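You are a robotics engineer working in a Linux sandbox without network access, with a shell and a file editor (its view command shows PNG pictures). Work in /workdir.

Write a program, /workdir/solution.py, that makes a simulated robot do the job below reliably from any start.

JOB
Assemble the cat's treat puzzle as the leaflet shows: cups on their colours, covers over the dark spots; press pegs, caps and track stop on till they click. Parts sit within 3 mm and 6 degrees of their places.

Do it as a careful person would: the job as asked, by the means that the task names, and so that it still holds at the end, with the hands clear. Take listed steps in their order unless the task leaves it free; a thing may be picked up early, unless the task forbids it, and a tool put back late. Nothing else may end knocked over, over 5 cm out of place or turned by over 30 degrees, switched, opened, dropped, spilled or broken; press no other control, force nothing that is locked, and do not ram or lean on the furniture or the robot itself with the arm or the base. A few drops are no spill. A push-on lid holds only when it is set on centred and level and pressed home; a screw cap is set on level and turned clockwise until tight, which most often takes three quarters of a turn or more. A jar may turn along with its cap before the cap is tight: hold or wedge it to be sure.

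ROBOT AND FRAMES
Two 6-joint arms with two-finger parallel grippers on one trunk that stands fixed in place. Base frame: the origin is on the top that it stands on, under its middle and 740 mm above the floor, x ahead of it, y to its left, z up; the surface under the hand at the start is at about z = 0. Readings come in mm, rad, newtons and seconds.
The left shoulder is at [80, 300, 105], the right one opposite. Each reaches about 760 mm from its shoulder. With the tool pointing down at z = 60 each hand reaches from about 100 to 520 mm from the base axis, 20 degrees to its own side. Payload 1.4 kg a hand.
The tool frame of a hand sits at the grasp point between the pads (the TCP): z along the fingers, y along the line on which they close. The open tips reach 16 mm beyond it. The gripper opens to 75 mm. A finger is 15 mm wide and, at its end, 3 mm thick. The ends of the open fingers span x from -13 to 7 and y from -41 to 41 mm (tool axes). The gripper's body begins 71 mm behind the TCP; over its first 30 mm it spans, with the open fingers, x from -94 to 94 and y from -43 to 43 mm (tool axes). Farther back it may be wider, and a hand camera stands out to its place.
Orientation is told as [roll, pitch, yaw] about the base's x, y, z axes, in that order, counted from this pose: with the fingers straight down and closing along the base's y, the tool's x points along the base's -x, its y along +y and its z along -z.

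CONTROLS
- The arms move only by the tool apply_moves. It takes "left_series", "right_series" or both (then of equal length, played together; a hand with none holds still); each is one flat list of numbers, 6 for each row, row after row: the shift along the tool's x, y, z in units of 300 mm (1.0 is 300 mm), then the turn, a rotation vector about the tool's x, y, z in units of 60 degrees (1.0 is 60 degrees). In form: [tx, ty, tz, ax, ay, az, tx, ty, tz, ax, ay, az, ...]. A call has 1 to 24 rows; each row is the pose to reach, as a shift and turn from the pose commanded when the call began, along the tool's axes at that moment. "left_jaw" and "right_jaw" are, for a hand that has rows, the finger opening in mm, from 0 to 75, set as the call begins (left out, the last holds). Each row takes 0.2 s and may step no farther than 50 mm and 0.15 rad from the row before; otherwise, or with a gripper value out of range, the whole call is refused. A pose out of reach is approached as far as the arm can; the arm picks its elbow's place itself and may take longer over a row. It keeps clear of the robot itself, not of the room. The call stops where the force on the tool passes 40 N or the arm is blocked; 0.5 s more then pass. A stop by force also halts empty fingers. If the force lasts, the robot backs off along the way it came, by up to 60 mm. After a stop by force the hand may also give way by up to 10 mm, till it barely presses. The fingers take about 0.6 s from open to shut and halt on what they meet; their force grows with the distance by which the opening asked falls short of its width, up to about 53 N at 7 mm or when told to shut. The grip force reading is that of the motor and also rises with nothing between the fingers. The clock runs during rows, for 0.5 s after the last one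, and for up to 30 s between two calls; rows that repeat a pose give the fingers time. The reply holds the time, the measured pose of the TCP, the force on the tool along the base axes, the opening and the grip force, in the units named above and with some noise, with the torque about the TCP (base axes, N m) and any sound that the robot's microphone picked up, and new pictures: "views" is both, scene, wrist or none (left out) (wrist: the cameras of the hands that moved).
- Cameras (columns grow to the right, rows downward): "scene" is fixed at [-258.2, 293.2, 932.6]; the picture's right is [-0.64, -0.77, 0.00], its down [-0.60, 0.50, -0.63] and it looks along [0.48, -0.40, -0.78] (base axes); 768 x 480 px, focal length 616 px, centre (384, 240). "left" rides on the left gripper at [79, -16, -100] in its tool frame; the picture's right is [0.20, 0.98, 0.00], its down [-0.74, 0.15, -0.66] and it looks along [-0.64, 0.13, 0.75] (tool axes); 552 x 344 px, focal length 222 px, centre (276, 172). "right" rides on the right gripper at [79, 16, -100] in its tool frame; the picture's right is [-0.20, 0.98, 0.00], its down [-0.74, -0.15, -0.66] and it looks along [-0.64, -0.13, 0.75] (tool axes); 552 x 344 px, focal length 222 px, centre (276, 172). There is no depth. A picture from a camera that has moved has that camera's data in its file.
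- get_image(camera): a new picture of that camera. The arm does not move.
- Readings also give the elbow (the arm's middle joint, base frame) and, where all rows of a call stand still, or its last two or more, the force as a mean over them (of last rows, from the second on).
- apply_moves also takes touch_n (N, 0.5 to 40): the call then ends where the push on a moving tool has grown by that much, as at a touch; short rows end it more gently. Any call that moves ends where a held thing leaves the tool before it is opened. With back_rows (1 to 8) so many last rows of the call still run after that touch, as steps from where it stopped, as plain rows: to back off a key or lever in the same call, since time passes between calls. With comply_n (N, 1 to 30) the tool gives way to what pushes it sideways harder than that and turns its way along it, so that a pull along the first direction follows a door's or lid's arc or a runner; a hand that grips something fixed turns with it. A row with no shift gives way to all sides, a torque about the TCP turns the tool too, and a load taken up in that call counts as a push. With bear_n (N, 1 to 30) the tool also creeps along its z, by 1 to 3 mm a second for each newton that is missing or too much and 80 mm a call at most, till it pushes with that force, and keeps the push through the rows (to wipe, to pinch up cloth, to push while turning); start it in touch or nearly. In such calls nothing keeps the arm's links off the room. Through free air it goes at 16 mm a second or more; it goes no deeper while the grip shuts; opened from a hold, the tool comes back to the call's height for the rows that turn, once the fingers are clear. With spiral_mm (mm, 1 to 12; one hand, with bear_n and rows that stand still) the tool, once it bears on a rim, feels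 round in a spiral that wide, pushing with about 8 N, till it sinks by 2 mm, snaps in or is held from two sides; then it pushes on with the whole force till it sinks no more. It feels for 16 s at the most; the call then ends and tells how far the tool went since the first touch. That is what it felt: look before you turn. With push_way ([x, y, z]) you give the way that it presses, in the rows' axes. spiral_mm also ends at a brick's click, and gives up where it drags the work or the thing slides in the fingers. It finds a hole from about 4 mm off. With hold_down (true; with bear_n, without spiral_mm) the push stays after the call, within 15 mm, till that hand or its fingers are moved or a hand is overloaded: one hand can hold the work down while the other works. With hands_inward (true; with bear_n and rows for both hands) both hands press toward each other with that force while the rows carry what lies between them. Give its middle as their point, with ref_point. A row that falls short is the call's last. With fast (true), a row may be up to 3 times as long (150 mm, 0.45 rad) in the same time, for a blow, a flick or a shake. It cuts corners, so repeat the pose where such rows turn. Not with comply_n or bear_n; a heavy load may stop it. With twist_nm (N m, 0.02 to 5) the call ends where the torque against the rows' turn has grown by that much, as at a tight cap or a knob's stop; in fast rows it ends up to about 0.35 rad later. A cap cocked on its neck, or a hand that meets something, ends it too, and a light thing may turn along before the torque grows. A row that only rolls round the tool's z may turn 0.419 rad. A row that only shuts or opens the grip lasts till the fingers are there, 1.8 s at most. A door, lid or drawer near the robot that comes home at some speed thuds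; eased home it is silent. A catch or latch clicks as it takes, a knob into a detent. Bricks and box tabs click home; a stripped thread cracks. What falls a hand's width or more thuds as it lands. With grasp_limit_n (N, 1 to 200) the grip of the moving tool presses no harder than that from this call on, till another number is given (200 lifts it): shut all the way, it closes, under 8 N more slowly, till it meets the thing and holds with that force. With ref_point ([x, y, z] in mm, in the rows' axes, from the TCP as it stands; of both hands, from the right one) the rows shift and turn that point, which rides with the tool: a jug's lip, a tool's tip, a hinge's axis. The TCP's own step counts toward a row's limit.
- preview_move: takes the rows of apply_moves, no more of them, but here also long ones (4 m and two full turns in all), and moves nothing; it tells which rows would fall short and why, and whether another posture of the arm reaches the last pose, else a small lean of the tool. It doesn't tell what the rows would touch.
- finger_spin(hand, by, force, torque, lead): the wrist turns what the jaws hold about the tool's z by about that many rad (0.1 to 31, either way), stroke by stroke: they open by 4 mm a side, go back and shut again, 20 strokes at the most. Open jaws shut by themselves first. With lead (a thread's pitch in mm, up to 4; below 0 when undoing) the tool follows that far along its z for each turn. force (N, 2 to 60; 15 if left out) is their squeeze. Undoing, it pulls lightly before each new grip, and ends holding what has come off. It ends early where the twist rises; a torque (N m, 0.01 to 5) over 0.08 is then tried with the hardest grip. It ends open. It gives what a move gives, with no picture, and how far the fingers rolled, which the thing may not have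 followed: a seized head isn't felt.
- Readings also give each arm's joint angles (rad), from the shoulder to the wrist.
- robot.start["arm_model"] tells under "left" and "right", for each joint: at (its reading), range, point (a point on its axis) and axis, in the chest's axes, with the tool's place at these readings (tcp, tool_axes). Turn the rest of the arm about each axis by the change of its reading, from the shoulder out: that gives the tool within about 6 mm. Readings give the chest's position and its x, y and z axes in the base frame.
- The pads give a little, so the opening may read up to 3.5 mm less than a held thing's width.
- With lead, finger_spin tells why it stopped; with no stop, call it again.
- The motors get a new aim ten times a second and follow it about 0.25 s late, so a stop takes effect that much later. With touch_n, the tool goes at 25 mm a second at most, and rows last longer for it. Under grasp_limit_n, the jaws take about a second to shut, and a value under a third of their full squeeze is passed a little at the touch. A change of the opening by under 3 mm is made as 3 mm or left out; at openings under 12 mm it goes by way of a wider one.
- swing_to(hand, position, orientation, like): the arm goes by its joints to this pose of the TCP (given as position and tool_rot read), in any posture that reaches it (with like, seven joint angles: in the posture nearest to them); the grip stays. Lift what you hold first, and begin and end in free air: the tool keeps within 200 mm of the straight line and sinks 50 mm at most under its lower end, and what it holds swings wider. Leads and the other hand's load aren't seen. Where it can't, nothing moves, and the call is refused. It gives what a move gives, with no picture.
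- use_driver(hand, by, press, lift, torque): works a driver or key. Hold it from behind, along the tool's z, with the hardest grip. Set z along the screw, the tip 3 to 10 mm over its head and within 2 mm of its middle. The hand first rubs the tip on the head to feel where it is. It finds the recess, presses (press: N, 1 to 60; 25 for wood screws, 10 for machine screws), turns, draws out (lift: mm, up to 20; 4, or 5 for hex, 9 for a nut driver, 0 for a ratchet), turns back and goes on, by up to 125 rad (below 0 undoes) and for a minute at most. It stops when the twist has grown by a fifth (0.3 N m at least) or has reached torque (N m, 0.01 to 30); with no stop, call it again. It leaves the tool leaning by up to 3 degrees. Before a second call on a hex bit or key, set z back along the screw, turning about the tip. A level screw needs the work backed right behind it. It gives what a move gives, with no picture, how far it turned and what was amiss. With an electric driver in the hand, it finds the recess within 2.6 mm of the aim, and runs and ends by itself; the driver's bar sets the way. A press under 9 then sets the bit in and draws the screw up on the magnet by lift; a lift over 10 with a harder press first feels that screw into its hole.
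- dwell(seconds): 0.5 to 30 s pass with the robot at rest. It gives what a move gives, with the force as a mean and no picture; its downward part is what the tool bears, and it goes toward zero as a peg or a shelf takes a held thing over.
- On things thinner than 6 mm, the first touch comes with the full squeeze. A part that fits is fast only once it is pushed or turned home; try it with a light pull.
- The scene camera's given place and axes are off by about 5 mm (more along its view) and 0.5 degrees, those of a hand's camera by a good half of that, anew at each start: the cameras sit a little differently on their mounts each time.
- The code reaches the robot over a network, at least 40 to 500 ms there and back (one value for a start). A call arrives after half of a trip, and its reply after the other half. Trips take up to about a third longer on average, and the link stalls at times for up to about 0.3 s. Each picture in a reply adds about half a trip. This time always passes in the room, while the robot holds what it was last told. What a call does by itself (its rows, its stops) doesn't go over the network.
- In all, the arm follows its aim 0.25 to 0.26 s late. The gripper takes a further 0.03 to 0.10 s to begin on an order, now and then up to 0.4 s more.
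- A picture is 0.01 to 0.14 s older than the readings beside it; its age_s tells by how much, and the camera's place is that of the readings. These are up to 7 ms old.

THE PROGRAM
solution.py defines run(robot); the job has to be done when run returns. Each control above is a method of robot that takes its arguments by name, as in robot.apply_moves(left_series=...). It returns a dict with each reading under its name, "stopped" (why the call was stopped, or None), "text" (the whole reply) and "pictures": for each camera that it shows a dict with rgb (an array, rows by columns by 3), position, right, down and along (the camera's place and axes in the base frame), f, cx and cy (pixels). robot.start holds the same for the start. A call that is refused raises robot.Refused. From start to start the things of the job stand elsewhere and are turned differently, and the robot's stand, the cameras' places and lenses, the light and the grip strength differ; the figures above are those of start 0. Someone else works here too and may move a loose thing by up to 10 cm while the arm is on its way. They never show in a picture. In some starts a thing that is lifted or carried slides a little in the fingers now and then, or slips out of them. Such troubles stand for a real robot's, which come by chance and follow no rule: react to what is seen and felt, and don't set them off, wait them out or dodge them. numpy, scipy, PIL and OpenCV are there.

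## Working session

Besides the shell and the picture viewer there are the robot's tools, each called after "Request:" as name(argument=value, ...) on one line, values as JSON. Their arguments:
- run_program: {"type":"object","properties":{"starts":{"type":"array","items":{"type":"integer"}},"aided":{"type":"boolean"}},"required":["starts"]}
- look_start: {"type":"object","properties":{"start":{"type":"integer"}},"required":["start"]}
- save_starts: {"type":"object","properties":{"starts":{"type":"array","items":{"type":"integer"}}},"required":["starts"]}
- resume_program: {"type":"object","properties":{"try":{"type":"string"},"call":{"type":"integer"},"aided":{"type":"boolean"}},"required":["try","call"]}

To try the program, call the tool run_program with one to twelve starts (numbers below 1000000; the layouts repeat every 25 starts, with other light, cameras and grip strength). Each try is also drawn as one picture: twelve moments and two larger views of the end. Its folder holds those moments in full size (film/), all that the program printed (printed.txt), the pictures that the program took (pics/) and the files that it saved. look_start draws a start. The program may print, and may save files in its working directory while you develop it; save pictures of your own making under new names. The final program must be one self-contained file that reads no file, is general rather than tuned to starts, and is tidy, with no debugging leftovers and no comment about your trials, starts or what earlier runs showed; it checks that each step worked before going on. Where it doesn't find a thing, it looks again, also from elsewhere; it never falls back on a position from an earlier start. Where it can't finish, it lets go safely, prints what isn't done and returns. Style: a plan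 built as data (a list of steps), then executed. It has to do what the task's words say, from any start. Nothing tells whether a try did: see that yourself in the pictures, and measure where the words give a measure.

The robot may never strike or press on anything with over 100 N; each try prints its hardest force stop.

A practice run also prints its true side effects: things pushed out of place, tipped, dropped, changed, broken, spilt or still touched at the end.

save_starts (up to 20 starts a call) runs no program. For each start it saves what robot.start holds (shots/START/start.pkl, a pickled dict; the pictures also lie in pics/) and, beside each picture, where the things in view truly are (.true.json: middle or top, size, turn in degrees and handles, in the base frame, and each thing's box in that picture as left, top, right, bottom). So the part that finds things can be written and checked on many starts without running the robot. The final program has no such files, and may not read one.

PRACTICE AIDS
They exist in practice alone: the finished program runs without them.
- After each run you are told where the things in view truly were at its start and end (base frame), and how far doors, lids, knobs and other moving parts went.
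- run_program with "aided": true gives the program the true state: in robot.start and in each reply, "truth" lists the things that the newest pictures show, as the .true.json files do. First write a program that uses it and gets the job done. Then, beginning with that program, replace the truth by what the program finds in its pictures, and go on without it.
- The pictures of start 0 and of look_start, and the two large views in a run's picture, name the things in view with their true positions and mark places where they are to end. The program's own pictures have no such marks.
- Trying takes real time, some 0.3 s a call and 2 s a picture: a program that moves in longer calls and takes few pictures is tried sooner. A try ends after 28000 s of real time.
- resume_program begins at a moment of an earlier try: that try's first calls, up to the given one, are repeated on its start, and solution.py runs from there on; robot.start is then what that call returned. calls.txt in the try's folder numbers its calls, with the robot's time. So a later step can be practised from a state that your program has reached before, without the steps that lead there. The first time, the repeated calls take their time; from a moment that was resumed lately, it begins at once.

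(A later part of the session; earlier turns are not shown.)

```bash
cd /workdir; cat src/job.py
```

```text
from fitting import *

# ---------------------------------------------------------------- the job
PLAN = (  # in the leaflet's order: name, colour, place on the board, the way to mount it and its measures
    [(f"slider {n + 1}", "teal", (u, TRACK, 0), Fitter.slide_in, dict(entry=29)) for n, u in enumerate((-127.6, -83, -38.4))]
    + [("track stop", "black", (*STOP_HOLE, -14), Fitter.snap_on, dict(mouth=14, seat=3.5))]
    + [(f"cover {n + 1}", "purple", (*post, 0), Fitter.drop_in, dict(mouth=7.7, lead=8.8)) for n, post in enumerate(POSTS)]
    + [(f"cap {n + 1}", "white", (*post, 9), Fitter.snap_on, dict(mouth=7.5, seat=2.5)) for n, post in enumerate(POSTS)]
    + [(f"peg {n + 1}", "orange", (*pin, 0), Fitter.snap_on, dict(mouth=7.8, seat=3.3)) for n, pin in enumerate(PINS)]
    + [(f"{colour} cup", colour, (*well, -14), Fitter.drop_in, dict(mouth=14)) for colour, well in WELLS.items()])
ATTEMPTS = 12


def goals_of(part):
    """The first place on the board for a part of this colour."""
    return [pose(step[2]) for step in PLAN if step[1] == part.colour][:1]


class Job:
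    def __init__(self, robot):
        self.world = World(robot)
        self.hands = Hands(self.world)
        self.survey, self.fitter = Survey(self.hands), Fitter(self.hands)
        self.random = np.random.default_rng(0)
        self.refuted, self.chosen, self.retake = [], None, False
        self.troubles = (Trouble, robot.Refused, ValueError)

    def best(self, options, part):
        """The cheapest option; the more often the part has failed, the more the choice varies."""
        if not options:
            raise Trouble("there is no way to move the part")
        return min(options, key=lambda o: o[0] + 2 * min(part.failures, 4) * self.random.random())

    def find(self, colour, lost=None):
        """Search for a part of this colour, in place of one that has got lost."""
        found = self.survey.search(colour, lost.middle() if lost else self.world.gauge.board()[:3, 3], self.refuted)
        self.world.parts = [p for p in self.world.parts if p is not lost] + [found] * bool(found)
        if found is None:
            self.refuted.clear()
            raise Trouble("no such part was found")
        found.fallen, found.failures = True, max(lost.failures - 1, 0) if lost else 2
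        return found

    def choose(self, colour):
        """A loose part of this colour. Whatever has got lost is searched for first."""
        if self.hands.part and self.hands.part.colour != colour:
            self.put_away()
        if self.hands.part:
            return self.hands.part
        found = [self.find(part.colour, part) for part in self.world.loose() if part.lost]
        parts = [p for p in found if p.colour == colour] or self.world.loose(colour) or [self.find(colour)]
        return min(parts, key=lambda p: (p.failures // 2, rest_of(p.t) != UP, np.linalg.norm(p.middle() - self.hands.arm.tool[:3, 3])))

    def fit_any_way(self, part, picture, fit):
        """Fit a part anew where a fit has it: by its bare edges, in every way of lying and, on the board, propped up and in more views."""
        world = self.world

        def worth(other):
            return other.share * (other.agree > 20) * (picture.coloured(part.edges, other.t, part.colour) > 0.25)

        ways = list(ways_to_lie(world, picture, part, picture.project(carry(fit.t, part.centre)), True))
        plain = world.sight_lying(picture, part.edges, fit.pose, 8)
        others = sorted([plain] + [world.sight_lying(picture, part.edges, t, 8, 12) for t, _ in ways], key=worth, reverse=True)
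        if not any(level for _, level in ways):
            return others[0] if worth(others[0]) > max(0.7, plain.share + 0.1) else plain if plain.share > fit.share + 0.1 else fit
        part.views = part.views[-2:] + [picture]
        propped = [other for start in [plain] + others[:6] for other in world.sight_propped(picture, part, part.edges, start.pose)]
        groups = ((0, [plain]), (0.04, others[:16]), (0.08, sorted(propped, key=worth)[-12:]))
        options = [(world.bear_out(part, other, part.views), price) for price, fits in groups for other in fits]
        dbg("any way", len(part.views), "%.2f %.2f" % (options[0][0].share, max(o[0].share for o in options)))  #D
        return max(options, key=lambda o: o[0].share - o[1])[0]

    def recognise(self, part, picture):
        """Fit a loose part in a close view, and tell the ends of a round one apart."""
        self.world.mask_before(part, part.middle(), picture)
        middle, turns = part.middle() * (1, 1, 0), {"slider": (0, 90), "cover": (0, 180), "peg": (0, 180)}.get(part.kind, (0,))
        guesses = [pose(middle, rot(2, deg(turn))) @ pose(-middle) @ part.t for turn in turns]
        fits = [self.world.sight_lying(picture, part.shapes + part.marks, t, 8, reach) for t in guesses for reach in (22, 6)]
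        fit = max(fits, key=lambda f: f.agree)
        if fit.agree > 8 and (fit.share < 0.75 or part.failures or part.fallen):
            fit = self.fit_any_way(part, picture, fit)
            fits.append(fit)  #D
        dbg_part(self, picture, part, fits, fit)  #D
        mounted = [carry(self.world.gauge.board(), p.middle()) for p in self.world.parts if p.mounted]
        taken = any(np.linalg.norm(carry(fit.pose, part.centre) - middle) < 15 for middle in mounted)
        seen = fit.share > (0.62 if part.middle()[2] > 24 else 0.5) and picture.coloured(part.edges, fit.t, part.colour) > 0.25
        if taken or not seen or fit.agree < 20 or part.misses > 1:
            self.refuted.append(part.middle())
            part.lost = True
            raise Trouble("the part is not where it was")
        part.t = turned_to(fit.pose, part.t[:3, 1]) if part.round else fit.pose
        upset = part.kind in ("cap", "cup") and (part.fallen or rest_of(part.t) != UP)
        if (part.kind == "stop" or upset) and wrong_way_round(picture, part, fit.t):
            part.t = part.t @ pose((0, 0, part.length), rot(1, np.pi))

    def take(self, part, picks):
        """Look at the part from close by and, if it lies as was thought, pick it up in the best of these ways."""
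        hands, room = self.hands, Room(self.world)
        cost, hand, tool, width, opening = self.best([(o[0] + 1.5 * (o[1] != hands.arm.hand), *o[1:]) for o in picks], part)
        hold = inv(part.t) @ tool
        dbg("take", hand, "cost %.1f" % cost, "lean %.0f roll %.0f open %.0f" % (*np.degrees(np.arcsin(tool[2, :2])), opening), part.middle(), rest_of(part.t))  #D
        picture = hands.look_from(hand, tool, room, opening)
        self.recognise(part, picture)
        shift, turn = np.linalg.norm(untwist(inv(tool) @ part.t @ hold).reshape(2, 3), axis=1)
        clear = Room(self.world, [part]).posture_costs(Hull(hand, opening), (part.t @ hold)[None])[0] < np.inf
        if (shift < 14 and turn < 0.25) if clear else (shift < 1.5 and turn < 0.03):
            if shift > 4 or turn > 0.1:
                hands.slide(above(part.t @ hold, RISE * 0.8))
            hands.pick_up(part, hold, width, picture)

    def put_away(self, far_from=()):
        """Set the part in hand down on a free spot."""
        hands = self.hands
        transfer = Transfer(self.world, hands.part, goals_of(hands.part), far_from=far_from)
        hands.set_down(self.best([o for o in transfer.puts(hands.arm.hand, hands.held) if not o[1]], hands.part)[2], transfer.room)

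    def look_closer(self, part):
        """See from above how a part lies."""
        room, axes = Room(self.world), np.concatenate([tool_axes(YAWS, deg(lean)) for lean in (0, 25, -25, -45)])
        tools = pose(part.middle() + 40 * UPWARD - axes @ PAD, axes)
        costs = [room.posture_costs(Hull(hand, 45), tools) + 8 * (1 + axes[:, 2, 2]) for hand in HANDS]
        _, hand, tool = self.best([(costs[n][k], HANDS[n], tools[k]) for n, k in np.argwhere(np.isfinite(costs))], part)
        self.recognise(part, self.hands.look_from(hand, tool, room, 45, 10))

    def make_room(self, part, goals):
        """Unless a closer look shows a way to take this part, carry off a loose one that keeps the hand from it."""
        def apart(other):
            return np.linalg.norm(other.middle() - part.middle())

        if part.fallen:
            self.look_closer(part)
            if Transfer(self.world, part, goals).picks():
                return
        near = sorted((p for p in self.world.loose() if p is not part and apart(p) < 260), key=apart)
        for group in [[p] for p in near] + [near]:
            if Transfer(self.world, part, goals, without=group).picks():
                for other in group:
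                    picks = Transfer(self.world, other, goals_of(other)).picks()
                    if picks:
                        self.take(other, picks)
                        return self.hands.part and self.put_away([part.middle()])
        raise Trouble("there is no way to take the part")

    def fetch(self, part, goals):
        """Get a part into a hold from which it can be mounted, standing it up or handing it over by way of the table."""
        hands, transfer = self.hands, None
        for _ in range(16):
            if transfer is None or rest_of(part.t) not in transfer.rests:
                transfer = Transfer(self.world, part, goals)
            if hands.part:
                _, final, t = self.best([o for o in transfer.puts(hands.arm.hand, hands.held) if not (o[1] and self.retake)], part)
                if final:
                    return t, transfer.room
                hands.set_down(t, transfer.room)
            elif picks := transfer.picks():
                self.retake = False
                self.take(part, picks)
            else:
                self.make_room(part, goals)
                transfer = None
        raise Trouble("no good hold was found")

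    def mount(self, colour, place, way, measures):
        part = self.chosen = self.choose(colour)
        goals = course_of(pose((measures["entry"], *place[1:])), pose(place)) if "entry" in measures else [pose(place)]
        turn, room = self.fetch(part, goals)
        part.goal = goals[-1] @ turn
        way(self.fitter, part.goal, room, **measures)
        self.refuted.clear()
        return part

    def straighten(self, part, just_seen):
        """See that a slider or a cover is at its goal; if it is not, take it by its knob and bring it there."""
        hands, fitter = self.hands, self.fitter
        holds = np.concatenate([hold_of(part, YAWS, deg(lean)) for lean in (-15, 0, 15)])

        def off():
            u, v, _ = carry(part.t, part.grip) - carry(part.goal, part.grip)
            return np.hypot(u, v * (0.4 if part.kind == "slider" else 1)) > 1.8

        if just_seen and not off():
            return
        room = Room(self.world, [part])
        costs = [board_costs(room, hand, part, course_of(part.t, part.goal)[:, None] @ holds) + 3 * (hand != hands.arm.hand) for hand in HANDS]
        _, hand, hold = self.best([(costs[n][k], HANDS[n], holds[k]) for n, k in np.argwhere(np.isfinite(costs))], part)
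        hands.look_from(hand, self.world.gauge.board() @ part.t @ hold, Room(self.world), part.width + 12)
        if not fitter.inspect(part, fitter.look()):
            raise Trouble("the part is not seen at its place")
        if off():
            hands.grasp(part, self.world.gauge.board() @ part.t, hold, part.width)
            fitter.bias = np.zeros(3)
            (fitter.slide_along if part.kind == "slider" else fitter.swing)(part.goal)
        if off():
            raise Trouble("the part is still off its place")

    def recover(self, trouble):
        """Get the hand clear after a trouble, and look for the board if that was missing."""
        hands = self.hands
        with suppress(*self.troubles):
            if hands.part and hands.part.mounted:
                hands.release(9)
            elif not hands.part:
                hands.arm.stay(2, jaw=max(hands.arm.opening, 25), grasp_limit_n=200)
            hands.slide(shifted(hands.arm.tool, UPWARD * np.clip(100 - hands.arm.tool[2, 3], 5, 45)), look=True)
            if isinstance(trouble, BoardLost):
                self.survey.find_board_again()

    def do(self, name, colour, place, way, measures):
        """Mount the part of a step unless it is on the board, and see that it sits right; False if that keeps failing."""
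        dbg_step(self, name)  #D
        for _ in range(ATTEMPTS):
            there = [p for p in self.world.parts if p.mounted and np.allclose(p.goal[:3, 3], place) and p.colour == colour]
            self.chosen = there[0] if there else None
            try:
                part = self.chosen or self.mount(colour, place, way, measures)
                if not part.round:
                    self.straighten(part, just_seen=not there)
                return True
            except self.troubles as trouble:
                print(f"{name}: {trouble}")
                dbg_trace(trouble)  #D
                dbg("TROUBLE", trouble)  #D
                self.retake = self.retake or not isinstance(trouble, Shifted)
                if self.chosen:
                    self.chosen.failures += 1
                self.recover(trouble)
        return False

    def finish(self):
        """Set down what is still in hand, and get the hands clear."""
        hands = self.hands
        for attempt in range(7):
            try:
                if hands.part and attempt < 4:
                    self.put_away()
                elif hands.part:
                    hands.slide(shifted(hands.arm.tool, -hands.arm.tool[2, 3] * UPWARD), touch_n=10)
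                    hands.release()
                return hands.travel(PARKED, Room(self.world), look=False)
            except self.troubles as trouble:
                self.recover(trouble)


def run(robot):
    robot = dbg_wrap(robot)  #D
    job, left = Job(robot), list(PLAN)
    job, left = dbg_resume(job, PLAN)  #D
    colours = [step[1] for step in PLAN]
    try:
        job.survey.take_stock({colour: colours.count(colour) for colour in (*WELLS, "teal", "purple", "orange", "black", "white")})
        while left and job.do(*left[0]):
            left.pop(0)
        left = left or [step for step in PLAN if not job.do(*step)]
    except job.troubles as trouble:
        print(trouble)
    job.finish()
    print("not done: " + ", ".join(step[0] for step in left) if left else "the puzzle is assembled")
    dbg_end(job)  #D
```

```bash
cd /workdir; cat src/handle.py src/plan.py
```

```text
from plan import *

# ---------------------------------------------------------------- taking, carrying and setting down
UPWARD = np.array([0.0, 0.0, 1.0])


class Trouble(Exception):
    """Something did not go as planned; the step is begun anew from what is seen then."""


class Shifted(Trouble):
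    """The part has moved in the fingers, and its new pose there is known."""


class BoardLost(Trouble):
    """The hand's camera does not find the board where it was."""


class Hands:
    """Moves of the two arms, one at a time, and the part that is in hand.

    Its pose in the tool's frame is `taken` as it was picked up, `sits` after its last slip, `held` as the newest picture has it."""

    def __init__(self, world):
        self.world, self.gauge = world, world.gauge
        self.arm = self.part = self.taken = self.sits = self.held = self.width = None
        self.detour = 0

    def held_bodies(self):
        return [carry(self.held, s.points) for s in self.part.shapes] if self.part else []

    def look(self):
        return self.world.picture(self.arm, self.held_bodies())

    def use(self, hand, room):
        if self.arm is not None and self.arm.hand != hand:
            self.travel(PARKED, room, look=False)
            self.world.arms[hand].synced = False
        self.arm = self.world.arms[hand]

    def travel(self, goal, room, jaw=None, look=True):
        """Go to these joint angles by a clear way."""
        arm = self.arm
        if not arm.synced:
            arm.sync()
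        path = room.route(Hull(arm.hand, jaw or arm.opening, self.held_bodies()), arm.q, goal, self.detour)
        if path is None:
            self.detour = 0
            raise Trouble("no clear way")
        arm.follow(path, rest=int(look), look=look, jaw=jaw)
        self.check_hold()
        self.detour = (self.detour + 1) * arm.halted
        if arm.halted:
            raise Trouble("the arm was stopped on its way")

    def go(self, tool, room, jaw=None):
        goal = self.gauge.joints(self.arm.hand, tool)
        if self.gauge.margin(self.arm.hand, goal) < 0.005:
            raise Trouble("out of reach")
        self.travel(goal, room, jaw)

    def look_from(self, hand, tool, room, jaw, rise=RISE):
        """Bring a hand above a tool pose, higher where it would not be clear, and give its picture."""
        tools = np.array([above(tool, rise + extra) for extra in range(0, 41, 8)])
        q = self.gauge.joints(hand, tools)
        clear = self.gauge.margin(hand, q) > 0.005
        clear[clear] = room.clearance(Hull(hand, jaw), q[clear])[0] > 1
        self.use(hand, room)
        self.go(tools[clear.argmax()], room, jaw)
        return self.look()

    def slide(self, tool, speed=14, look=False, **options):
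        """Go straight to a tool pose, as far as the joints allow."""
        path = self.arm.line(tool)
        path = path[:np.r_[self.gauge.margin(self.arm.hand, path) > 0, False].argmin()]
        if len(path):
            self.arm.follow(path, speed, rest=int(look), look=look, **options)
        self.check_hold()

    def let_go(self):
        if not self.part.mounted:
            self.part.t = self.arm.tool @ self.held
        self.part = None

    def check_hold(self):
        if self.part and self.arm.opening < self.width / 2:
            self.part.lost = not self.part.mounted
            self.let_go()
            raise Trouble("the part slipped out")

    def touch_down(self, tool, point):
        """Come down past a tool pose till something stops the hand; gives the height above that pose, or None."""
        for depth in (4.5, 9, 14):
            self.arm.nudge(shifted(tool, -depth * UPWARD), point, rows=4, free=False)
            height = -self.arm.miss(tool, point)[2]
            if height > 2.3 - depth:
                return height
        return None

    def feel_table(self, tool):
        """Set the open fingertips on the table at this tool pose, to learn its true height."""
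        arm = self.arm
        tips = fingertips(arm.opening)
        level = shifted(tool, -carry(tool, tips)[:, 2].min() * UPWARD)
        self.slide(above(level, 4))
        felt = self.touch_down(level, PAD)
        stance, tip = arm.stance(), pose(tips[carry(arm.tool, tips)[:, 2].argmin()])
        height = (arm.tool @ tip)[2, 3]
        dbg("table at %.1f" % height)  #D
        if felt is None or height > 5:
            raise Trouble("the table is not where it should be")
        self.gauge.learn_place(lambda x: stance.tool(x) @ tip, UPWARD[None], -0.2, 0.4)

    def grasp(self, part, t, hold, width):
        """Come down on a part at the pose t and shut the fingers. `hold` is the tool's pose on it."""
        arm, tool, opening = self.arm, t @ hold, self.arm.jaw
        part.views.clear()
        self.slide(tool, 10)
        if arm.halted or arm.settle(tool, PAD, within=1.5, tries=2) > 3 and arm.settle(tool, PAD, within=3, tries=2) > 4:
            dbg("miss", arm.miss(tool, PAD))  #D
            raise Trouble("the hand did not get down to the part")
        squeeze = min(part.squeeze, 25) if rest_of(t) == SIDE else part.squeeze
        arm.stay(3 if squeeze > 60 else 7, jaw=0, grasp_limit_n=squeeze)
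        for _ in range(3):
            if arm.reply[arm.hand + "_grip_force"] < 0.7 * min(squeeze, 40):
                arm.stay(3)
        held, self.width = inv(arm.tool) @ t, arm.opening
        dbg("grasp", (inv(tool) @ arm.tool)[:3, 3], "opening", arm.opening, arm.reply[arm.hand + "_grip_force"])  #D
        if not width - 6 < arm.opening < width + 3:
            part.misses += arm.opening < width / 2
            arm.stay(3, jaw=opening, grasp_limit_n=200)
            raise Trouble("the fingers did not close on the part")
        endwise = width > part.width
        pinch = carry(held, (*part.grip[:2], part.length / 2 if endwise else carry(inv(held), PAD)[2]))
        kept = (1, 0, 1) if not endwise else (0, 1, 0) if abs(held[1, 2]) > 0.96 else (1, 1, 1)
        squared = Rotation.align_vectors([held[:3, 2] * kept], [held[:3, 2]])[0].as_matrix()
        held = pose(pinch * (1, 0, 1), squared) @ pose(-pinch) @ held
        held = turned_to(held, (0, 1, 0)) if part.round and not endwise else held
        self.part, self.taken, self.sits, self.held, part.misses = part, held, held, held, 0

    def pick_up(self, part, hold, width, picture):
        """Grasp and lift a part that the picture shows; for a low one, the table's height is felt first."""
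        if part.middle()[2] < 14 and part.round:
            self.feel_table(part.t @ hold)
            part.t = self.world.sight_part(picture, part.shapes, part.t, in_own_axes(part.t, (3, 3, 0.1), (0.003, 0.003, 0.05))).pose
        self.grasp(part, part.t, hold, width)
        self.slide(above(part.t @ hold, RISE), look=True)
        self.sight_held(self.look(), slack=1.0)
        self.taken = self.sits = self.held

    def sight_held(self, picture, edges=None, slack=0.5, search=True):
        """Refine the pose of the part in hand, and search for it if it is not there; True if it has moved in the fingers."""
        part, eye = self.part, inv(self.gauge.mount(self.arm.hand))
        edges = edges or part.edges

        def fit_near(held, slide, swing, start=None):
            spread = in_own_axes(held, (slide, 0.3, slide), (0.008, swing, 0.02), PAD)
            return fit_outline(picture, edges, eye @ held, spread, (3, 2, 2), start, picture.blind)

        sat, before = self.sits, self.held
        near = fit_near(sat, slack, 0.01)
        if search and sat is not self.taken and (first := fit_near(self.taken, slack, 0.01)).share > near.share - 0.05:
            near, self.sits = first, self.taken
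        fit = near
        for swing in deg([0, -8, 8, -17, 17, -28, 28, -40, 40, -55, 55] * search):
            margin = 0.2 if swing and fit is near else 0.1
            if fit.share + margin < 1:
                held = pose(PAD, rot(1, swing)) @ pose(-PAD) @ self.sits
                other = fit_near(held, 4, 0.08 if swing else 0.01, slide_onto_edges(picture, edges, eye @ held, 12, picture.blind))
                if other.share > max(0.72, fit.share + margin) and other.agree > max(18 if swing else 11, fit.agree + 2):
                    fit = other
        dbg_held(self, picture, edges, near, fit)  #D
        self.held = inv(eye) @ fit.t
        if fit is not near:
            self.sits = self.held
        return self.sits is not sat and np.linalg.norm(carry(self.held, part.points) - carry(before, part.points), axis=1).max() > 3

    def release(self, clear=13):
        """Let go of the part where it is, and rise."""
        arm = self.arm
        self.let_go()
        arm.stay(2, jaw=self.width + clear + 2, grasp_limit_n=200)
        for _ in range(3):
            if arm.opening < arm.jaw - 2:
                arm.stay(2)
        self.slide(above(arm.tool, RISE), look=True)

    def set_down(self, t, room):
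        """Put the part in hand on the table at the pose t."""
        part = self.part
        self.go(above(t @ inv(self.held), RISE * 0.7), room)
        if self.sight_held(self.look()):
            raise Shifted("the part has shifted in the fingers")
        tool = t @ inv(self.held)
        self.slide(shifted(tool, 3 * UPWARD), 10)
        height = self.touch_down(tool, PAD)
        dbg("down at", height)  #D
        if height is not None and height > 9:
            self.world.blocked.append(carry(t, part.grip))
            raise Trouble("the place is not free")
        self.release()
        rest = rest_of(part.t) * part.round
        tilt = rest * 90 + 4 * (rest == SIDE and part.kind == "peg")
        part.t = part.resting(carry(part.t, part.grip), np.arctan2(*part.t[1::-1, 2 if rest == SIDE else 0]) + np.pi * (rest == OVER), deg(tilt))
from room import *

# ---------------------------------------------------------------- choosing holds, and stops on the table in between
PAD = np.array([-1.0, 0.0, 11.5])  # the point between the fingertips that goes on a part's grip point
FINGER_SIDE = np.array([(6, 0, 16), (-7, 0, 16), (-26, 0, -8), (5, 0, -8)])  # a finger's end as seen along the line of closing
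YAWS = deg(np.arange(0, 360, 15))
LEANS = (-53, -45, -30, -15, 0, 15, 30, 37, 45)
BETWEEN = (np.arange(24)[:, None] - np.arange(24)) % 24
REGRASP = 14.0
UP, SIDE, OVER = range(3)


def fingertips(opening):
    """The corners of the open fingertips in the tool's frame."""
    return block((6.2, -7.3), (-opening / 2 - 1.5, opening / 2 + 1.5), (16,))


def hold_of(part, yaw, lean):
    """The tool's pose in the part's frame. From above, a peg is held low down, where it is hardly tapered."""
    axes = tool_axes(yaw, lean)
    return pose(part.grip - (0, 0, 6 * (part.kind == "peg" and abs(lean) < deg(40))) - axes @ PAD, axes)


def course_of(start, goal):
    """Poses along the straight way from one pose to another."""
    way = (start - goal)[:3, 3]
    return np.array([start] + [shifted(goal, share * way) for share in np.linspace(1, 0, int(np.linalg.norm(way) / 25) + 2)[1:]])


def board_costs(room, hand, part, course):
    """The cost of holds along a course of tool poses in the board's frame; at a price, a hold may serve for its beginning only."""
    costs = np.maximum.accumulate([room.posture_costs(Hull(hand, part.width + 9), room.gauge.board() @ tools) for tools in course])
    leans, along = np.arccos(np.clip(-course[0][:, 2, 2], -1, 1)), course[0][:, 0, 0]
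    costs = np.maximum(costs[:2].max(0), np.minimum(costs, 24).mean(0)) + (leans / 0.13) ** 2
    return costs + (part.kind == "cover") * (2 * along ** 2 + 3 * ramp(along, 0, 1))


def rest_of(t):
    return UP if t[2, 2] > 0.7 else OVER if t[2, 2] < -0.7 else SIDE


def turned_to(t, direction):
    """A round part's pose, turned about its axis till its y axis lies nearest to that direction."""
    x, y, _ = t[:3, :3].T @ direction
    return t @ pose(rotation=rot(2, np.arctan2(-x, y)))


class Transfer:
    """The cheapest way for a part from where it lies to its poses on the board, over free spots where it is taken anew.

    A mode is a way of resting (the part's tilt) together with a lean of the tool."""

    def __init__(self, world, part, goals, without=(), far_from=()):
        self.world, self.part, self.goals = world, part, goals
        self.room = Room(world, [part, *without], caution=1 + min(part.failures, 5))
        self.hulls = {hand: Hull(hand, part.width + 14) for hand in HANDS}
        self.tilts = {UP: (0,), SIDE: (0, 90, -90), OVER: (0, 90, -90, 180)}[max(rest_of(part.t), SIDE * (part.failures > 0)) * part.round]
        self.modes = [(tilt, lean) for tilt in self.tilts for lean in LEANS]
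        tilts, leans = np.array(self.modes).T
        self.rests = np.abs(tilts) // 90
        misfit = np.abs(wrap(deg((leans - tilts)[:, None] - (leans - tilts))))
        links = np.where(misfit < deg(9), misfit * 25, np.inf)
        self.turnable = np.where((self.rests[:, None] != SIDE) | (np.arange(24) == 0), 0, np.inf)
        self.spots = self.free_spots(far_from)
        costs = self.costs_at(self.spots)
        last = np.full((2, len(self.modes), 24), np.inf)
        for n, hand in enumerate(HANDS):
            for m, lean in enumerate(LEANS):
                if abs(lean) <= 30:
                    last[n, m] = self.goal_costs(hand, hold_of(part, YAWS, deg(lean)))
        last = last.reshape(2, len(self.modes), part.symmetry, -1).min(2)
        self.holding = last = np.tile(last, part.symmetry)
        for _ in range(3):
            picks = (costs[..., None] + (self.holding + self.turnable)[:, None][..., BETWEEN]).min((0, 3))
            self.lying = REGRASP + np.stack([picks[:, self.rests == rest].min(1, initial=np.inf) for rest in range(3)], 1)
            if part.round:
                self.lying[:, ::2] = self.lying[:, ::2].min(-1, keepdims=True)
            puts = (costs[..., None] + self.lying[:, self.rests][..., BETWEEN]).min((1, 3)) + self.turnable
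            self.holding = np.minimum(last, (links[..., None] + puts[:, None]).min(2))

    def free_spots(self, far_from):
        """Up to 28 places on the table, roomy ones first, spread over both arms' reach."""
        grid = np.stack(np.meshgrid(np.arange(120, 560, 20.0), self.world.gauge.x[-2] + np.arange(-540, 541, 20.0)), -1).reshape(-1, 2)
        free = cv2.distanceTransform((self.room.maps[0] == 0).astype(np.uint8), cv2.DIST_L2, 5) * Room.CELL
        space = free[tuple(np.round((grid - Room.LOW) / Room.CELL).astype(int).T)]
        reach = np.min([np.linalg.norm(grid - base, axis=1) for base in ARM_BASE.values()], 0)
        worth = np.minimum(space, 110) - 0.1 * np.abs(reach - 290)
        spots = []
        for k in np.argsort(-worth):
            apart = all(np.linalg.norm(grid[k] - s) > 65 for s in spots) and all(np.linalg.norm(grid[k] - p[:2]) > 250 for p in far_from)
            if space[k] > np.linalg.norm((self.part.points - self.part.grip)[:, :2], axis=1).max() + 24 and apart and len(spots) < 28:
                spots.append(grid[k])
        return np.array(spots)

    def tools_at(self, places, turn=0.0, level=0.0):
        """Tool poses for each place, mode and yaw."""
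        return np.stack([self.part.resting(places[:, None], turn + YAWS + np.pi * (tilt < 0), deg(tilt), level) @ hold_of(self.part, 0, deg(lean - tilt))
                         for tilt, lean in self.modes], 1)

    def costs_at(self, places, turn=0.0, level=0.0):
        tools = self.tools_at(places, turn, level)
        costs = np.array([self.room.posture_costs(self.hulls[hand], tools.reshape(-1, 4, 4)) for hand in HANDS])
        return costs.reshape(2, *tools.shape[:3]) + (np.array(self.modes)[:, 1:] / 30) ** 2

    def goal_costs(self, hand, holds, turn=np.eye(4)):
        return board_costs(self.room, hand, self.part, [goal @ turn @ holds for goal in self.goals])

    def picks(self):
        """The ways to take the part: cost, hand, tool pose, the width between the fingers and their opening beforehand."""
        part, rest = self.part, rest_of(self.part.t)
        turn = np.arctan2(*part.t[1::-1, 2 if rest == SIDE else 0])
        place = carry(part.t, part.grip)[None]
        level = max(place[0, 2] - carry(part.resting(place[0], 0, deg(90 * rest)), part.grip)[2], carry(part.t, part.points)[:, 2].min())
        after = self.holding + self.turnable
        after = after.min(-1, keepdims=True) if part.round and rest != SIDE else after
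        costs = self.costs_at(place, turn, level)[:, 0] + after + np.where(self.rests == rest, 0, np.inf)[:, None]
        tools = self.tools_at(place, turn, level)[0]
        options = [(costs[n, m, k], HANDS[n], tools[m, k], part.width, part.width + 14) for n, m, k in np.argwhere(np.isfinite(costs))]
        later = self.lying[:, rest * part.round].min() + 1.5 * REGRASP
        if part.failures > 2 or all(option[0] > later for option in options):
            options += self.awkward_picks(turn, later)
        return options

    def awkward_grips(self):
        """Where else the fingers can close on the part: the point, the yaws, the width, the spare opening and a cost."""
        part, rest = self.part, rest_of(self.part.t)
        grips = [(part.grip, YAWS if part.round or rest == UP else deg([0, 180]), part.width, spare, 0) for spare in (9, 14)]
        if rest == OVER and not part.round:
            grips = [(part.grip * (1, 1, 0) + (0, 0, 5), deg([0, 180]), np.ptp(part.points[:, 1]), 12, 0)]
        if rest == SIDE and part.round:
            grips = [((0, 0, along * part.length), deg([skew, -skew, 180 + skew, 180 - skew]), part.width, spare + 0.35 * skew, (skew / 15) ** 2 + 20 * abs(along - 0.5))
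                     for along in (0.2, 0.35, 0.5, 0.65, 0.8) for skew in (0, 12, 24, 36, 45) for spare in (9, 14)]
            grips += [((0, 0, part.length / 2), deg([90 + skew, 90 - skew, skew - 90, -skew - 90]), part.length + 2, 9 + 0.3 * min(skew, 20), REGRASP / 2 + (skew / 12) ** 2)
                      for skew in (0, 10, 20, 30, 40)]
        return grips

    def awkward_picks(self, turn, later):
        """Holds that serve only to bring the part to a better place or to turn it up. In a well, the hand keeps toward its middle."""
        part, board = self.part, self.world.gauge.board()
        level = carry(part.t, part.points)[:, 2].min()
        well = min((carry(board, (*place, 0)) for place in WELLS.values()), key=lambda place: np.linalg.norm(place - part.middle()))
        in_well = np.linalg.norm(well - part.middle()) < 20 and level < BOARD_TOP - 5
        for point, yaws, width, spare, cost in self.awkward_grips():
            for inward in (0, 2.5, 5)[:3 if in_well else 1]:
                yaw, lean, roll = block(yaws, np.arange(-52, 46, 8), (-21, -14, -7, 0, 7, 14, 21)).T
                axes = tool_axes(turn + yaw, deg(lean)) @ rot(0, deg(roll))
                aside = inward * unit((well - carry(part.t, point)) * (1, 1, 0))
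                tools = pose(carry(part.t, point) + aside - axes @ PAD, axes)
                lift = np.maximum(level + 0.3 - carry(tools, fingertips(width + spare))[..., 2].min(1), 0)
                tools = above(tools, lift[:, None])
                fits = (lift < 3) & (np.abs(axes[:, :, 1] @ aside) < spare / 2 - 1.5)
                costs = later + cost + inward + (lean / 30) ** 2 + (roll / 8) ** 2 + max(14 - spare, 0) / 3
                if not part.round:
                    past_knob = part.grip[2] - 10.5 - carry(inv(part.t) @ tools, FINGER_SIDE)[..., 2].min(1)
                    costs += 15 * (1 + axes[:, :, 2] @ part.t[:3, 2]) + (width <= part.width) * (past_knob > 0) * (20 + 4 * past_knob)
                for hand in HANDS:
                    total = costs[fits] + self.room.posture_costs(Hull(hand, width + spare), tools[fits])
                    yield from [(total[k], hand, tools[fits][k], width, width + spare) for k in np.argsort(total)[:4] if np.isfinite(total[k])]

    def puts(self, hand, held):
        """Where to bring a part with the pose `held` in the tool's frame: cost, whether it is the goal, turn or pose."""
        part, hold = self.part, inv(held)
        turns = pose(rotation=rot(2, np.arange(part.symmetry) * 2 * np.pi / part.symmetry))
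        options = [(cost, True, turn) for cost, turn in zip(self.goal_costs(hand, hold, turns), turns)]
        ways = [(part.resting(self.spots[:, None], YAWS + np.pi * (tilt < 0), deg(tilt + off)), self.lying[:, abs(tilt) // 90].ravel() + abs(off) / 2)
                for tilt in self.tilts for off in ((0, -4, 4, -8, 8) if part.round else (0,))]
        for lean in (0,) if part.round else (0, -50, -35, 30, 42):
            hanging = tool_axes(YAWS, deg(lean)) @ held[:3, :3]
            lowest = (np.r_[part.points, carry(hold, block((-8, 7), (0,), (19,)))] @ hanging[0, 2]).min()
            places = np.c_[self.spots, np.full(len(self.spots), -lowest)][:, None] - hanging @ part.grip * (1, 1, 0)
            ways.append((pose(places, hanging), 6 * REGRASP + 40 * (1 - hanging[0, 2, 2]) * (not part.round)))
        for poses, later in ways:
            poses = poses.reshape(-1, 4, 4)
            tools = poses @ hold
            costs = self.room.posture_costs(self.hulls[hand], tools) + later
            costs += np.linalg.norm(tools[:, :2, 3] - self.world.arms[hand].tool[:2, 3], axis=1) / 250
            options += [(costs[k], False, poses[k]) for k in np.argsort(costs)[:6]]
        return [o for o in options if np.isfinite(o[0])]
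```

```bash
cd /workdir; cat src/fitting.py src/survey.py
```

```text
from survey import *

# ---------------------------------------------------------------- putting a part into its place on the board
FLEX = 0.135  # mm that the arm bends for each newton, unseen by its readings


class Fitter:
    """Ways to mount the part in hand. Each takes the part's goal, a pose in the board's frame."""

    def __init__(self, hands):
        self.hands, self.world, self.gauge = hands, hands.world, hands.gauge
        self.bias = np.zeros(3)

    def on_board(self):
        """The pose of the part in hand in the board's frame."""
        return shifted(inv(self.gauge.board()) @ self.hands.arm.tool @ self.hands.held, self.bias)

    def place(self, goal):
        """Where the part is, from its goal along the board's axes."""
        return (self.on_board() - goal)[:3, 3]

    def tool_for(self, goal, offset):
        return self.gauge.board() @ shifted(goal, offset - self.bias) @ inv(self.hands.held)

    def learn_height(self, above):
        """Take in a touch that came this much early. A camera errs mostly along its line of sight."""
        sight = (self.on_board() - inv(self.gauge.board()) @ self.hands.arm.stance().camera())[:3, 3]
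        self.bias = self.bias - 0.6 * np.clip(above, -4, 4) * unit(sight) / min(unit(sight)[2], -0.6)

    def look(self, search=True):
        """See anew where the board lies and how the part sits in the fingers."""
        hands = self.hands
        picture = hands.look()
        moved = hands.part and hands.sight_held(picture, self.world.in_place(hands.part, self.on_board(), picture), search=search)
        for doubt, reach in ((0.5, 0), (6, 20), (50, np.inf)):
            self.gauge.loosen_board(doubt)
            fit = self.world.sight_board(picture, reach)
            dbg_board(self, picture, fit, reach)  #D
            if fit.trusted and moved:
                raise Shifted("the part has shifted in the fingers")
            if fit.trusted:
                return picture
        raise BoardLost("the board is not in sight")

    def hover(self, goal, offset, room):
        self.bias, self.hands.arm.clicks = np.zeros(3), 0
        for _ in range(2):
            self.hands.go(self.tool_for(goal, offset), room)
            self.look()
            if np.linalg.norm(self.place(goal) - offset) < 12:
                break

    def sink(self, goal, mouth, seat):
        """Let the part bear lightly on its place and stir it where it sticks; True once it has come down to its seat."""
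        arm, point = self.hands.arm, self.hands.held[:3, 3]
        arm.dip(point, self.place(goal)[2] - mouth + 5.5)
        level, deep, stirred = mouth, seat + 1 + 0.15 * (mouth - seat), False
        for _ in range(10):
            self.hands.check_hold()
            height = self.place(goal)[2]
            dbg("  sink", self.place(goal), "stirred" * stirred, dbg_true(self))  #D
            if arm.clicks or height < deep:
                return True
            if height < level - 2.2:
                level, stirred = height, False
                arm.nudge(shifted(arm.tool, -min(height - seat + 4, 8) * UPWARD), point, rows=3, free=False)
            elif not stirred and not arm.halted:
                stirred, firm = True, seat > 0 and height < seat + 6.5
                deep = max(deep, height - 1.6) if firm else deep
                arm.stir(point, 4.5, 12 * firm)
            else:
                break
        if level == mouth:
            self.learn_height(height - mouth + 0.8)
        return False

    def ways_in(self, goal, mouth, seat):
        """Try the likeliest spots, and yield when the part goes in. It meets the board `mouth` above its goal and sinks to `seat`."""
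        hands, arm = self.hands, self.hands.arm
        spots = block(*[np.arange(-5, 5.1, 0.4)] * 2, (0,))
        caught = ramp(np.linalg.norm(spots[:, None] - spots, axis=-1), 2.2, 0.4)
        odds = np.exp(-np.linalg.norm(spots, axis=1) / 0.7)
        for _ in range(8):
            spot = spots[(caught @ odds).argmax()]
            for _ in range(3):
                hands.slide(self.tool_for(goal, spot + (0, 0, mouth + 3.5)), 10, look=True)
                self.look()
                off, tilt = self.place(goal) - spot, np.arccos(min(self.on_board()[2, 2], 1))
                if 1.2 < off[2] - mouth < 7 and np.linalg.norm(off[:2]) < 4 and tilt < deg(2.5):
                    break
            arm.trim(hands.held[:3, 3], carry(self.gauge.board(), goal[:3, 3] - self.bias + spot + (0, 0, mouth - 0.5)))
            dbg("aimed", spot[:2], self.place(goal), "tilt", np.degrees(tilt), "bias", self.bias)  #D
            if self.sink(goal, mouth, seat):
                if not arm.clicks:
                    self.look(search=False)
                off = self.place(goal)
                dbg("in", off, dbg_true(self))  #D
                if arm.clicks or (np.linalg.norm(off[:2]) < 4 and off[2] < mouth - 1.5 * (seat == 0)):
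                    yield
            odds *= 1 - 0.8 * caught[(caught @ odds).argmax()]
            arm.dip(hands.held[:3, 3], min(self.place(goal)[2] - mouth, 0) - 3)
        raise Trouble("the part found no way in")

    def press(self, goal):
        """Push the part down harder and harder, till it clicks or has gone too far; then ease off."""
        arm = self.hands.arm
        give, force = arm.give(self.hands.held[:3, 3]), 0
        for stronger in (12, 19, 25, 30, 35, 39, 43):
            if arm.clicks or arm.halted or self.place(goal)[2] < -4 - 1.3 * FLEX * force or arm.reply[arm.hand + "_ft_force"][2] > 35:
                break
            arm.send(arm.centred() + give * np.linspace(force, stronger, 3)[1:, None], free=False)
            force = stronger
            dbg("press", force, self.place(goal), arm.reply[arm.hand + "_ft_force"], arm.clicks, dbg_true(self))  #D
        if force:
            arm.send([arm.centred() - give * force / 8] * 2, free=False)
        return arm.clicks > 0

    def leave(self, part, t):
        """Let go of a part that should now have the pose t on the board; True if it is seen there or near by."""
        if self.hands.part:
            self.hands.release(9)
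        part.t, part.mounted, part.lost = t, True, False
        return self.inspect(part, self.look())

    def inspect(self, part, picture):
        """Fit a mounted part in a picture; False if it is not seen."""
        board, edges = self.gauge.board(), self.world.in_place(part, part.t, picture)
        rise, tilt = (3, 0.15) if part.marks else (0.4, 0.01)
        fit = self.world.sight_part(picture, edges, board @ part.t, in_own_axes(board @ part.t, (3, 3, rise), (tilt, tilt, 0.08)), 10)
        coloured = picture.coloured(edges, fit.t, part.colour)
        dbg_done(self, picture, part, fit, edges, coloured)  #D
        if fit.share < 0.4 or fit.agree < 15 or coloured < 0.4:
            return False
        part.t = inv(board) @ fit.pose
        return True

    def snap_on(self, goal, room, mouth, seat):
        """Set the part on its pin and press it home."""
        part = self.hands.part
        self.hover(goal, (0, 0, mouth + 18), room)
        for _ in self.ways_in(goal, mouth, seat):
            if self.press(goal):
                break
        self.leave(part, goal)
        part.t = goal

    def drop_in(self, goal, room, mouth, lead=0):
        """Lower the part into a loose fit; a thinner pin may lead the way, from `lead` above the mouth. If it cocks, take it again."""
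        hands, part = self.hands, self.hands.part
        self.hover(goal, (0, 0, mouth + lead + 15), room)
        if lead:
            hands.slide(self.tool_for(goal, (0, 0, mouth + lead + 3)), 10)
        next(self.ways_in(goal, mouth, 0))
        hands.touch_down(self.tool_for(goal, self.place(goal) * (1, 1, 0)), hands.held[:3, 3])
        tool, grip = hands.arm.tool, carry(hands.arm.tool @ hands.held, part.grip)
        if not self.leave(part, goal) or np.linalg.norm((part.t - goal) @ (0, 0, part.length, 1)) > 3.7:
            part.t, part.mounted = self.gauge.board() @ part.t, False
            hands.grasp(part, part.t, inv(part.t) @ shifted(tool, carry(part.t, part.grip) - grip), part.width)
            raise Trouble("the part is not seated")

    def slide_in(self, goal, room, entry):
        """Set the part on the board at `entry` along the track, and push it from there to its goal."""
        hands, start = self.hands, entry - goal[0, 3]
        self.hover(goal, (start, 0, 22), room)
        hands.slide(self.tool_for(goal, (start, 0, 3)), 10)
        height = hands.touch_down(self.tool_for(goal, (start, 0, 0)), hands.held[:3, 3])
        dbg("slider down", height)  #D
        if height is None:
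            raise Trouble("the board was not felt")
        self.learn_height(height + 0.3)
        self.slide_along(goal)

    def shove(self, goal, along, side=0.0, low=0.3):
        """Slide the part in hand over the board to a place, aiming `low` under its top, and see where it has got to."""
        self.hands.slide(self.tool_for(goal, (along, side, -low)), 6, look=True, free=False)
        self.look(search=False)
        dbg("shoved", along, side, self.place(goal), dbg_true(self))  #D
        return self.place(goal)

    def enter(self, goal):
        """Push a slider between the rails, making up for how the hand strays aside and upward; True once it is in."""
        mouth, lead = TRACK_MOUTH - goal[0, 3], 0.0
        for side, low in ((0, 0.8), (0, 1.8), (0, 3), (1.2, 3), (-1.2, 3)):
            if self.place(goal)[0] > mouth - 3.5 and not self.hands.arm.halted:
                if abs(self.shove(goal, mouth + 4, side + lead)[1] - side - lead) > 0.9:
                    self.hands.arm.nudge(self.tool_for(goal, (mouth + 4, side + lead, -0.3)), self.hands.held[:3, 3], free=False)
                lead -= 0.6 * np.clip(self.shove(goal, mouth - 9, side + lead, low)[1] - side, -2, 2)
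        return self.place(goal)[0] <= mouth - 3.5

    def slide_along(self, goal):
        """Push a slider along the track toward its goal in short strokes, as far as it goes freely, and leave it."""
        part, stuck, short, entered = self.hands.part, 0, 0, True
        with suppress(Trouble):
            entered = self.enter(goal)
            along = self.place(goal)[0] * entered
            while abs(along) > 0.9 and stuck < 2 and not self.hands.arm.halted:
                aim = along - np.clip(along, -20, 12 if along + goal[0, 3] > -5 or stuck >= 1 else 25)
                stuck += 0.05 + 0.6 * (abs(along) < 3)
                aim -= np.sign(along) * min(0.6 * short, 3) * (aim == 0)
                heading, along = np.sign(along), self.shove(goal, aim)[0]
                short = max(heading * (along - aim), 0)
                if short > 7:
                    stuck, short = stuck + 1, 0
                    along = self.shove(goal, along + 2 * heading)[0]
        if not entered:
            part.mounted = False
            self.hands.slide(self.tool_for(goal, (TRACK_MOUTH + 9 - goal[0, 3], 0, 0)), 6, free=False)
            raise Trouble("the slider does not go between the rails")
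        self.leave(part, shifted(goal, self.place(goal) * (1, 1, 0)))

    def swing(self, goal):
        """Turn a cover about its post to its goal, and leave it."""
        hands = self.hands
        hands.slide(self.tool_for(goal, (0, 0, 0)), 5, free=False)
        hands.arm.settle(self.tool_for(goal, (0, 0, 0)), PAD, within=1.0, tries=2, free=False)
        self.leave(hands.part, goal)
from handle import *

# ---------------------------------------------------------------- looking round
LANDMARKS = np.array([(*place, 0) for place in [*WELLS.values(), *POSTS, STOP_HOLE, PINS[0], (-170, TRACK), (-83, TRACK), (145, -70)]])


class Survey:
    """Views of the table from the hands' cameras, and how often each patch of it has been seen."""

    def __init__(self, hands):
        self.hands, self.world, self.gauge = hands, hands.world, hands.gauge
        self.views = []
        self.random = np.random.default_rng(0)

    def lay_out(self):
        """The patches of the table where a loose part may lie."""
        cells = block(np.arange(0, 700, 30.0), self.gauge.x[-2] + np.arange(-630, 631, 30.0), (10,))
        self.cells = cells[Room(self.world).height(cells, 0) < 45]
        self.seen = np.zeros(len(self.cells))

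    def in_sight(self, hand, cameras, points):
        """From 0 to 1 for each camera pose and point: how well the point shows there."""
        lens = Picture(self.world.robot.start["pictures"][hand])
        mask = self.world.gripper_mask(lens, hand, 75)
        seen_at = carry(inv(cameras), points)
        pixels, far = lens.project(seen_at), np.linalg.norm(seen_at, axis=-1)
        steep = (cameras[:, None, 2, 3] - points[:, 2]) / far
        return lens.inside(pixels, 14) * (lens.at(mask, pixels) == 0) * (seen_at[..., 2] > 0) * ramp(far, 560, 380) * ramp(steep, 0.35, 0.65)

    def stands(self, hand, room):
        """Postures from which a hand's camera looks down on the table."""
        q = self.random.uniform((-2.0, -0.7, 0.7, -0.4, -0.7, -1.95), (2.0, 1.2, 2.6, 1.43, 0.7, 1.95), (16000, 6))
        tools, mount = self.gauge.tool(hand, q), self.gauge.mount(hand)
        q = q[(tools[:, 2, 3] > 95) & (tools[:, 2, 3] < 280) & (tools[:, 2, :3] @ mount[:3, 2] < -0.55) & (tools[:, 2, 2] < -0.6)]
        below, nearby, gap = room.clearance(Hull(hand, 75), q)
        q = q[(below > 15) & (nearby > 5) & (gap > 35)]
        return q, self.gauge.tool(hand, q) @ mount

    def view(self, q, room, reach=0):
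        hands = self.hands
        hands.travel(q, room, jaw=75)
        picture = hands.look()
        fit = self.world.sight_board(picture, reach)
        self.views.append(picture)
        self.seen += self.in_sight(hands.arm.hand, picture.stance.camera()[None], self.cells)[0]
        return picture, fit

    def calibrate(self, hand, room):
        """Look at the board from postures that differ as much as they can."""
        self.hands.use(hand, room)
        q, cameras = self.stands(hand, room)
        shows = self.in_sight(hand, cameras, carry(self.gauge.board(), LANDMARKS)).mean(1)
        covers = self.in_sight(hand, cameras, self.cells)
        novelty, good = np.full(len(q), 1.0), 0
        for _ in range(12):
            worth = ramp(shows / shows.max(), 0.15, 0.75) * novelty * (1 + covers @ 0.3 ** self.seen / 150) if good > 1 else shows * np.minimum(novelty, 0.6)
            k = worth.argmax()
            novelty = np.minimum(novelty if good else 9, np.linalg.norm((q - q[k]) * (1, 1.5, 1, 1, 1, 0.5), axis=1))
            picture, fit = self.view(q[k], room, np.inf if good < 1 else 0 if fit.trusted else 15)
            dbg(hand, "cal", fit.agree, fit.seen)  #D
            good += fit.trusted
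            if good <= 2:
                self.world.sight_fingers(self.hands.arm, picture)
            if good == 6:
                return
        raise Trouble("the board was not seen well enough")

    def sweep(self, hand, room, wanted, least):
        """Take the view that shows most of the wanted patches, if it shows enough of them."""
        q, cameras = self.stands(hand, room)
        worth = self.in_sight(hand, cameras, self.cells) @ wanted
        if worth.max() < least:
            return None
        self.hands.use(hand, room)
        return self.view(q[worth.argmax()], room)[0]

    def find_board(self):
        """A first fix from the scene camera; the leaflet may stand anywhere behind the board."""
        scene = Picture(self.world.robot.start["pictures"]["scene"])
        yaw = match_board(scene, scene.place, deg(np.arange(0, 360, 8)))[3]
        self.gauge.set_board(*match_board(scene, scene.place, yaw + deg(np.arange(-6, 7, 2)))[1:])
        self.lay_out()
        self.world.leaflet = [pose((505, self.gauge.x[-2] + side, 0)) for side in (-130, 130)]

    def find_board_again(self):
        """Get the arm out of the way, and see in the scene camera whether the board has been moved."""
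        self.hands.travel(PARKED, Room(self.world, floor=70), look=False)
        scene = Picture(self.world.robot.get_image(camera="scene")["pictures"]["scene"])
        place = match_board(scene, scene.place, self.gauge.x[-1] + deg(np.arange(-45, 46, 3)))[1:]
        dbg("board again", place)  #D
        if np.linalg.norm((place - self.gauge.x[-3:]) * (1, 1, 180)) > 25:
            self.gauge.set_board(*place)

    def find_leaflet(self, room):
        sheet = carry(pose((545, self.gauge.x[-2], 0), rot(1, deg(28))), block((0,), (-180, -60, 60, 180), (30, 110, 190)))

        def shows(picture):
            seen_at = carry(inv(picture.stance.camera()), sheet)
            pixels = picture.project(seen_at)
            return (picture.inside(pixels) & (picture.at(picture.hidden, pixels) == 0) & (seen_at[:, 2] > 50)).sum()

        q, cameras = self.stands(self.hands.arm.hand, room)
        seen_at = carry(inv(cameras), sheet)
        self.view(q[(self.views[-1].inside(self.views[-1].project(seen_at), 10) & (seen_at[..., 1] < 0)).sum(1).argmax()], room)
        self.hands.travel(PARKED, room, look=False)
        scene = Picture(self.world.robot.get_image(camera="scene")["pictures"]["scene"])
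        views = [(p, p.stance.camera()) for p in sorted(self.views, key=shows)[-3:]] + [(scene, scene.place)]
        leaflet, match = match_leaflet(views, self.gauge.x[-2])
        dbg("leaflet", leaflet[:2, 3], match)  #D
        if match > 0.35:
            self.world.leaflet = [leaflet]

    def take_stock(self, counts):
        """Calibrate both arms on the board, look over the whole table and list the parts, `counts` of each colour."""
        self.find_board()
        room = Room(self.world, floor=55)
        hands = sorted(HANDS, key=lambda hand: -abs(ARM_BASE[hand][1] - self.gauge.x[-2]))
        self.hands.use(hands[1], room)
        for hand in hands:
            self.calibrate(hand, room)
            for _ in range(5):
                if self.sweep(hand, room, ramp(self.seen, 1.4, 0.3), 14) is None:
                    break
        self.find_leaflet(room)
        sightings = [part for picture in self.views for part in spot(self.world, picture, counts)]
        for colour, count in counts.items():
            self.world.parts += [p for p in tally(sightings, colour, self.world.parts)[:count] if p.worth > 0.3 or p.kind == "cup"]
        dbg_stock(self)  #D
        self.views.clear()

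    def search(self, colour, near, refuted):
        """Look for a part that is not where it should be: round that place first, then everywhere."""
        world, room = self.world, Room(self.world, floor=55)
        self.lay_out()
        pictures, sightings = [self.hands.look()], []
        others = [p for p in world.loose() if not p.lost]
        for radius, enough in ((220, 0.8), (220, 1.8), (2000, 0.8), (2000, 1.8)):
            for hand in sorted(HANDS, key=lambda hand: hand != self.hands.arm.hand):
                for _ in range(6):
                    sightings += [p for picture in pictures for p in spot(world, picture, [colour], fallen=True)]
                    found = [p for p in tally(sightings, colour, others) if all(np.linalg.norm(p.middle() - place) > 12 for place in refuted)]
                    dbg("search", colour, [(p.middle().round(), round(p.worth, 2)) for p in found[:3]])  #D
                    if found and found[0].worth > (0.7 if enough < 1 else 0.35):
                        return found[0]
                    wanted = (self.seen < enough) * (np.linalg.norm((self.cells - near)[:, :2], axis=1) < radius)
                    picture = self.sweep(hand, room, wanted, 5)
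                    pictures = [picture] if picture else []
                    self.views.clear()
                    if not pictures:
                        break
        return None
```

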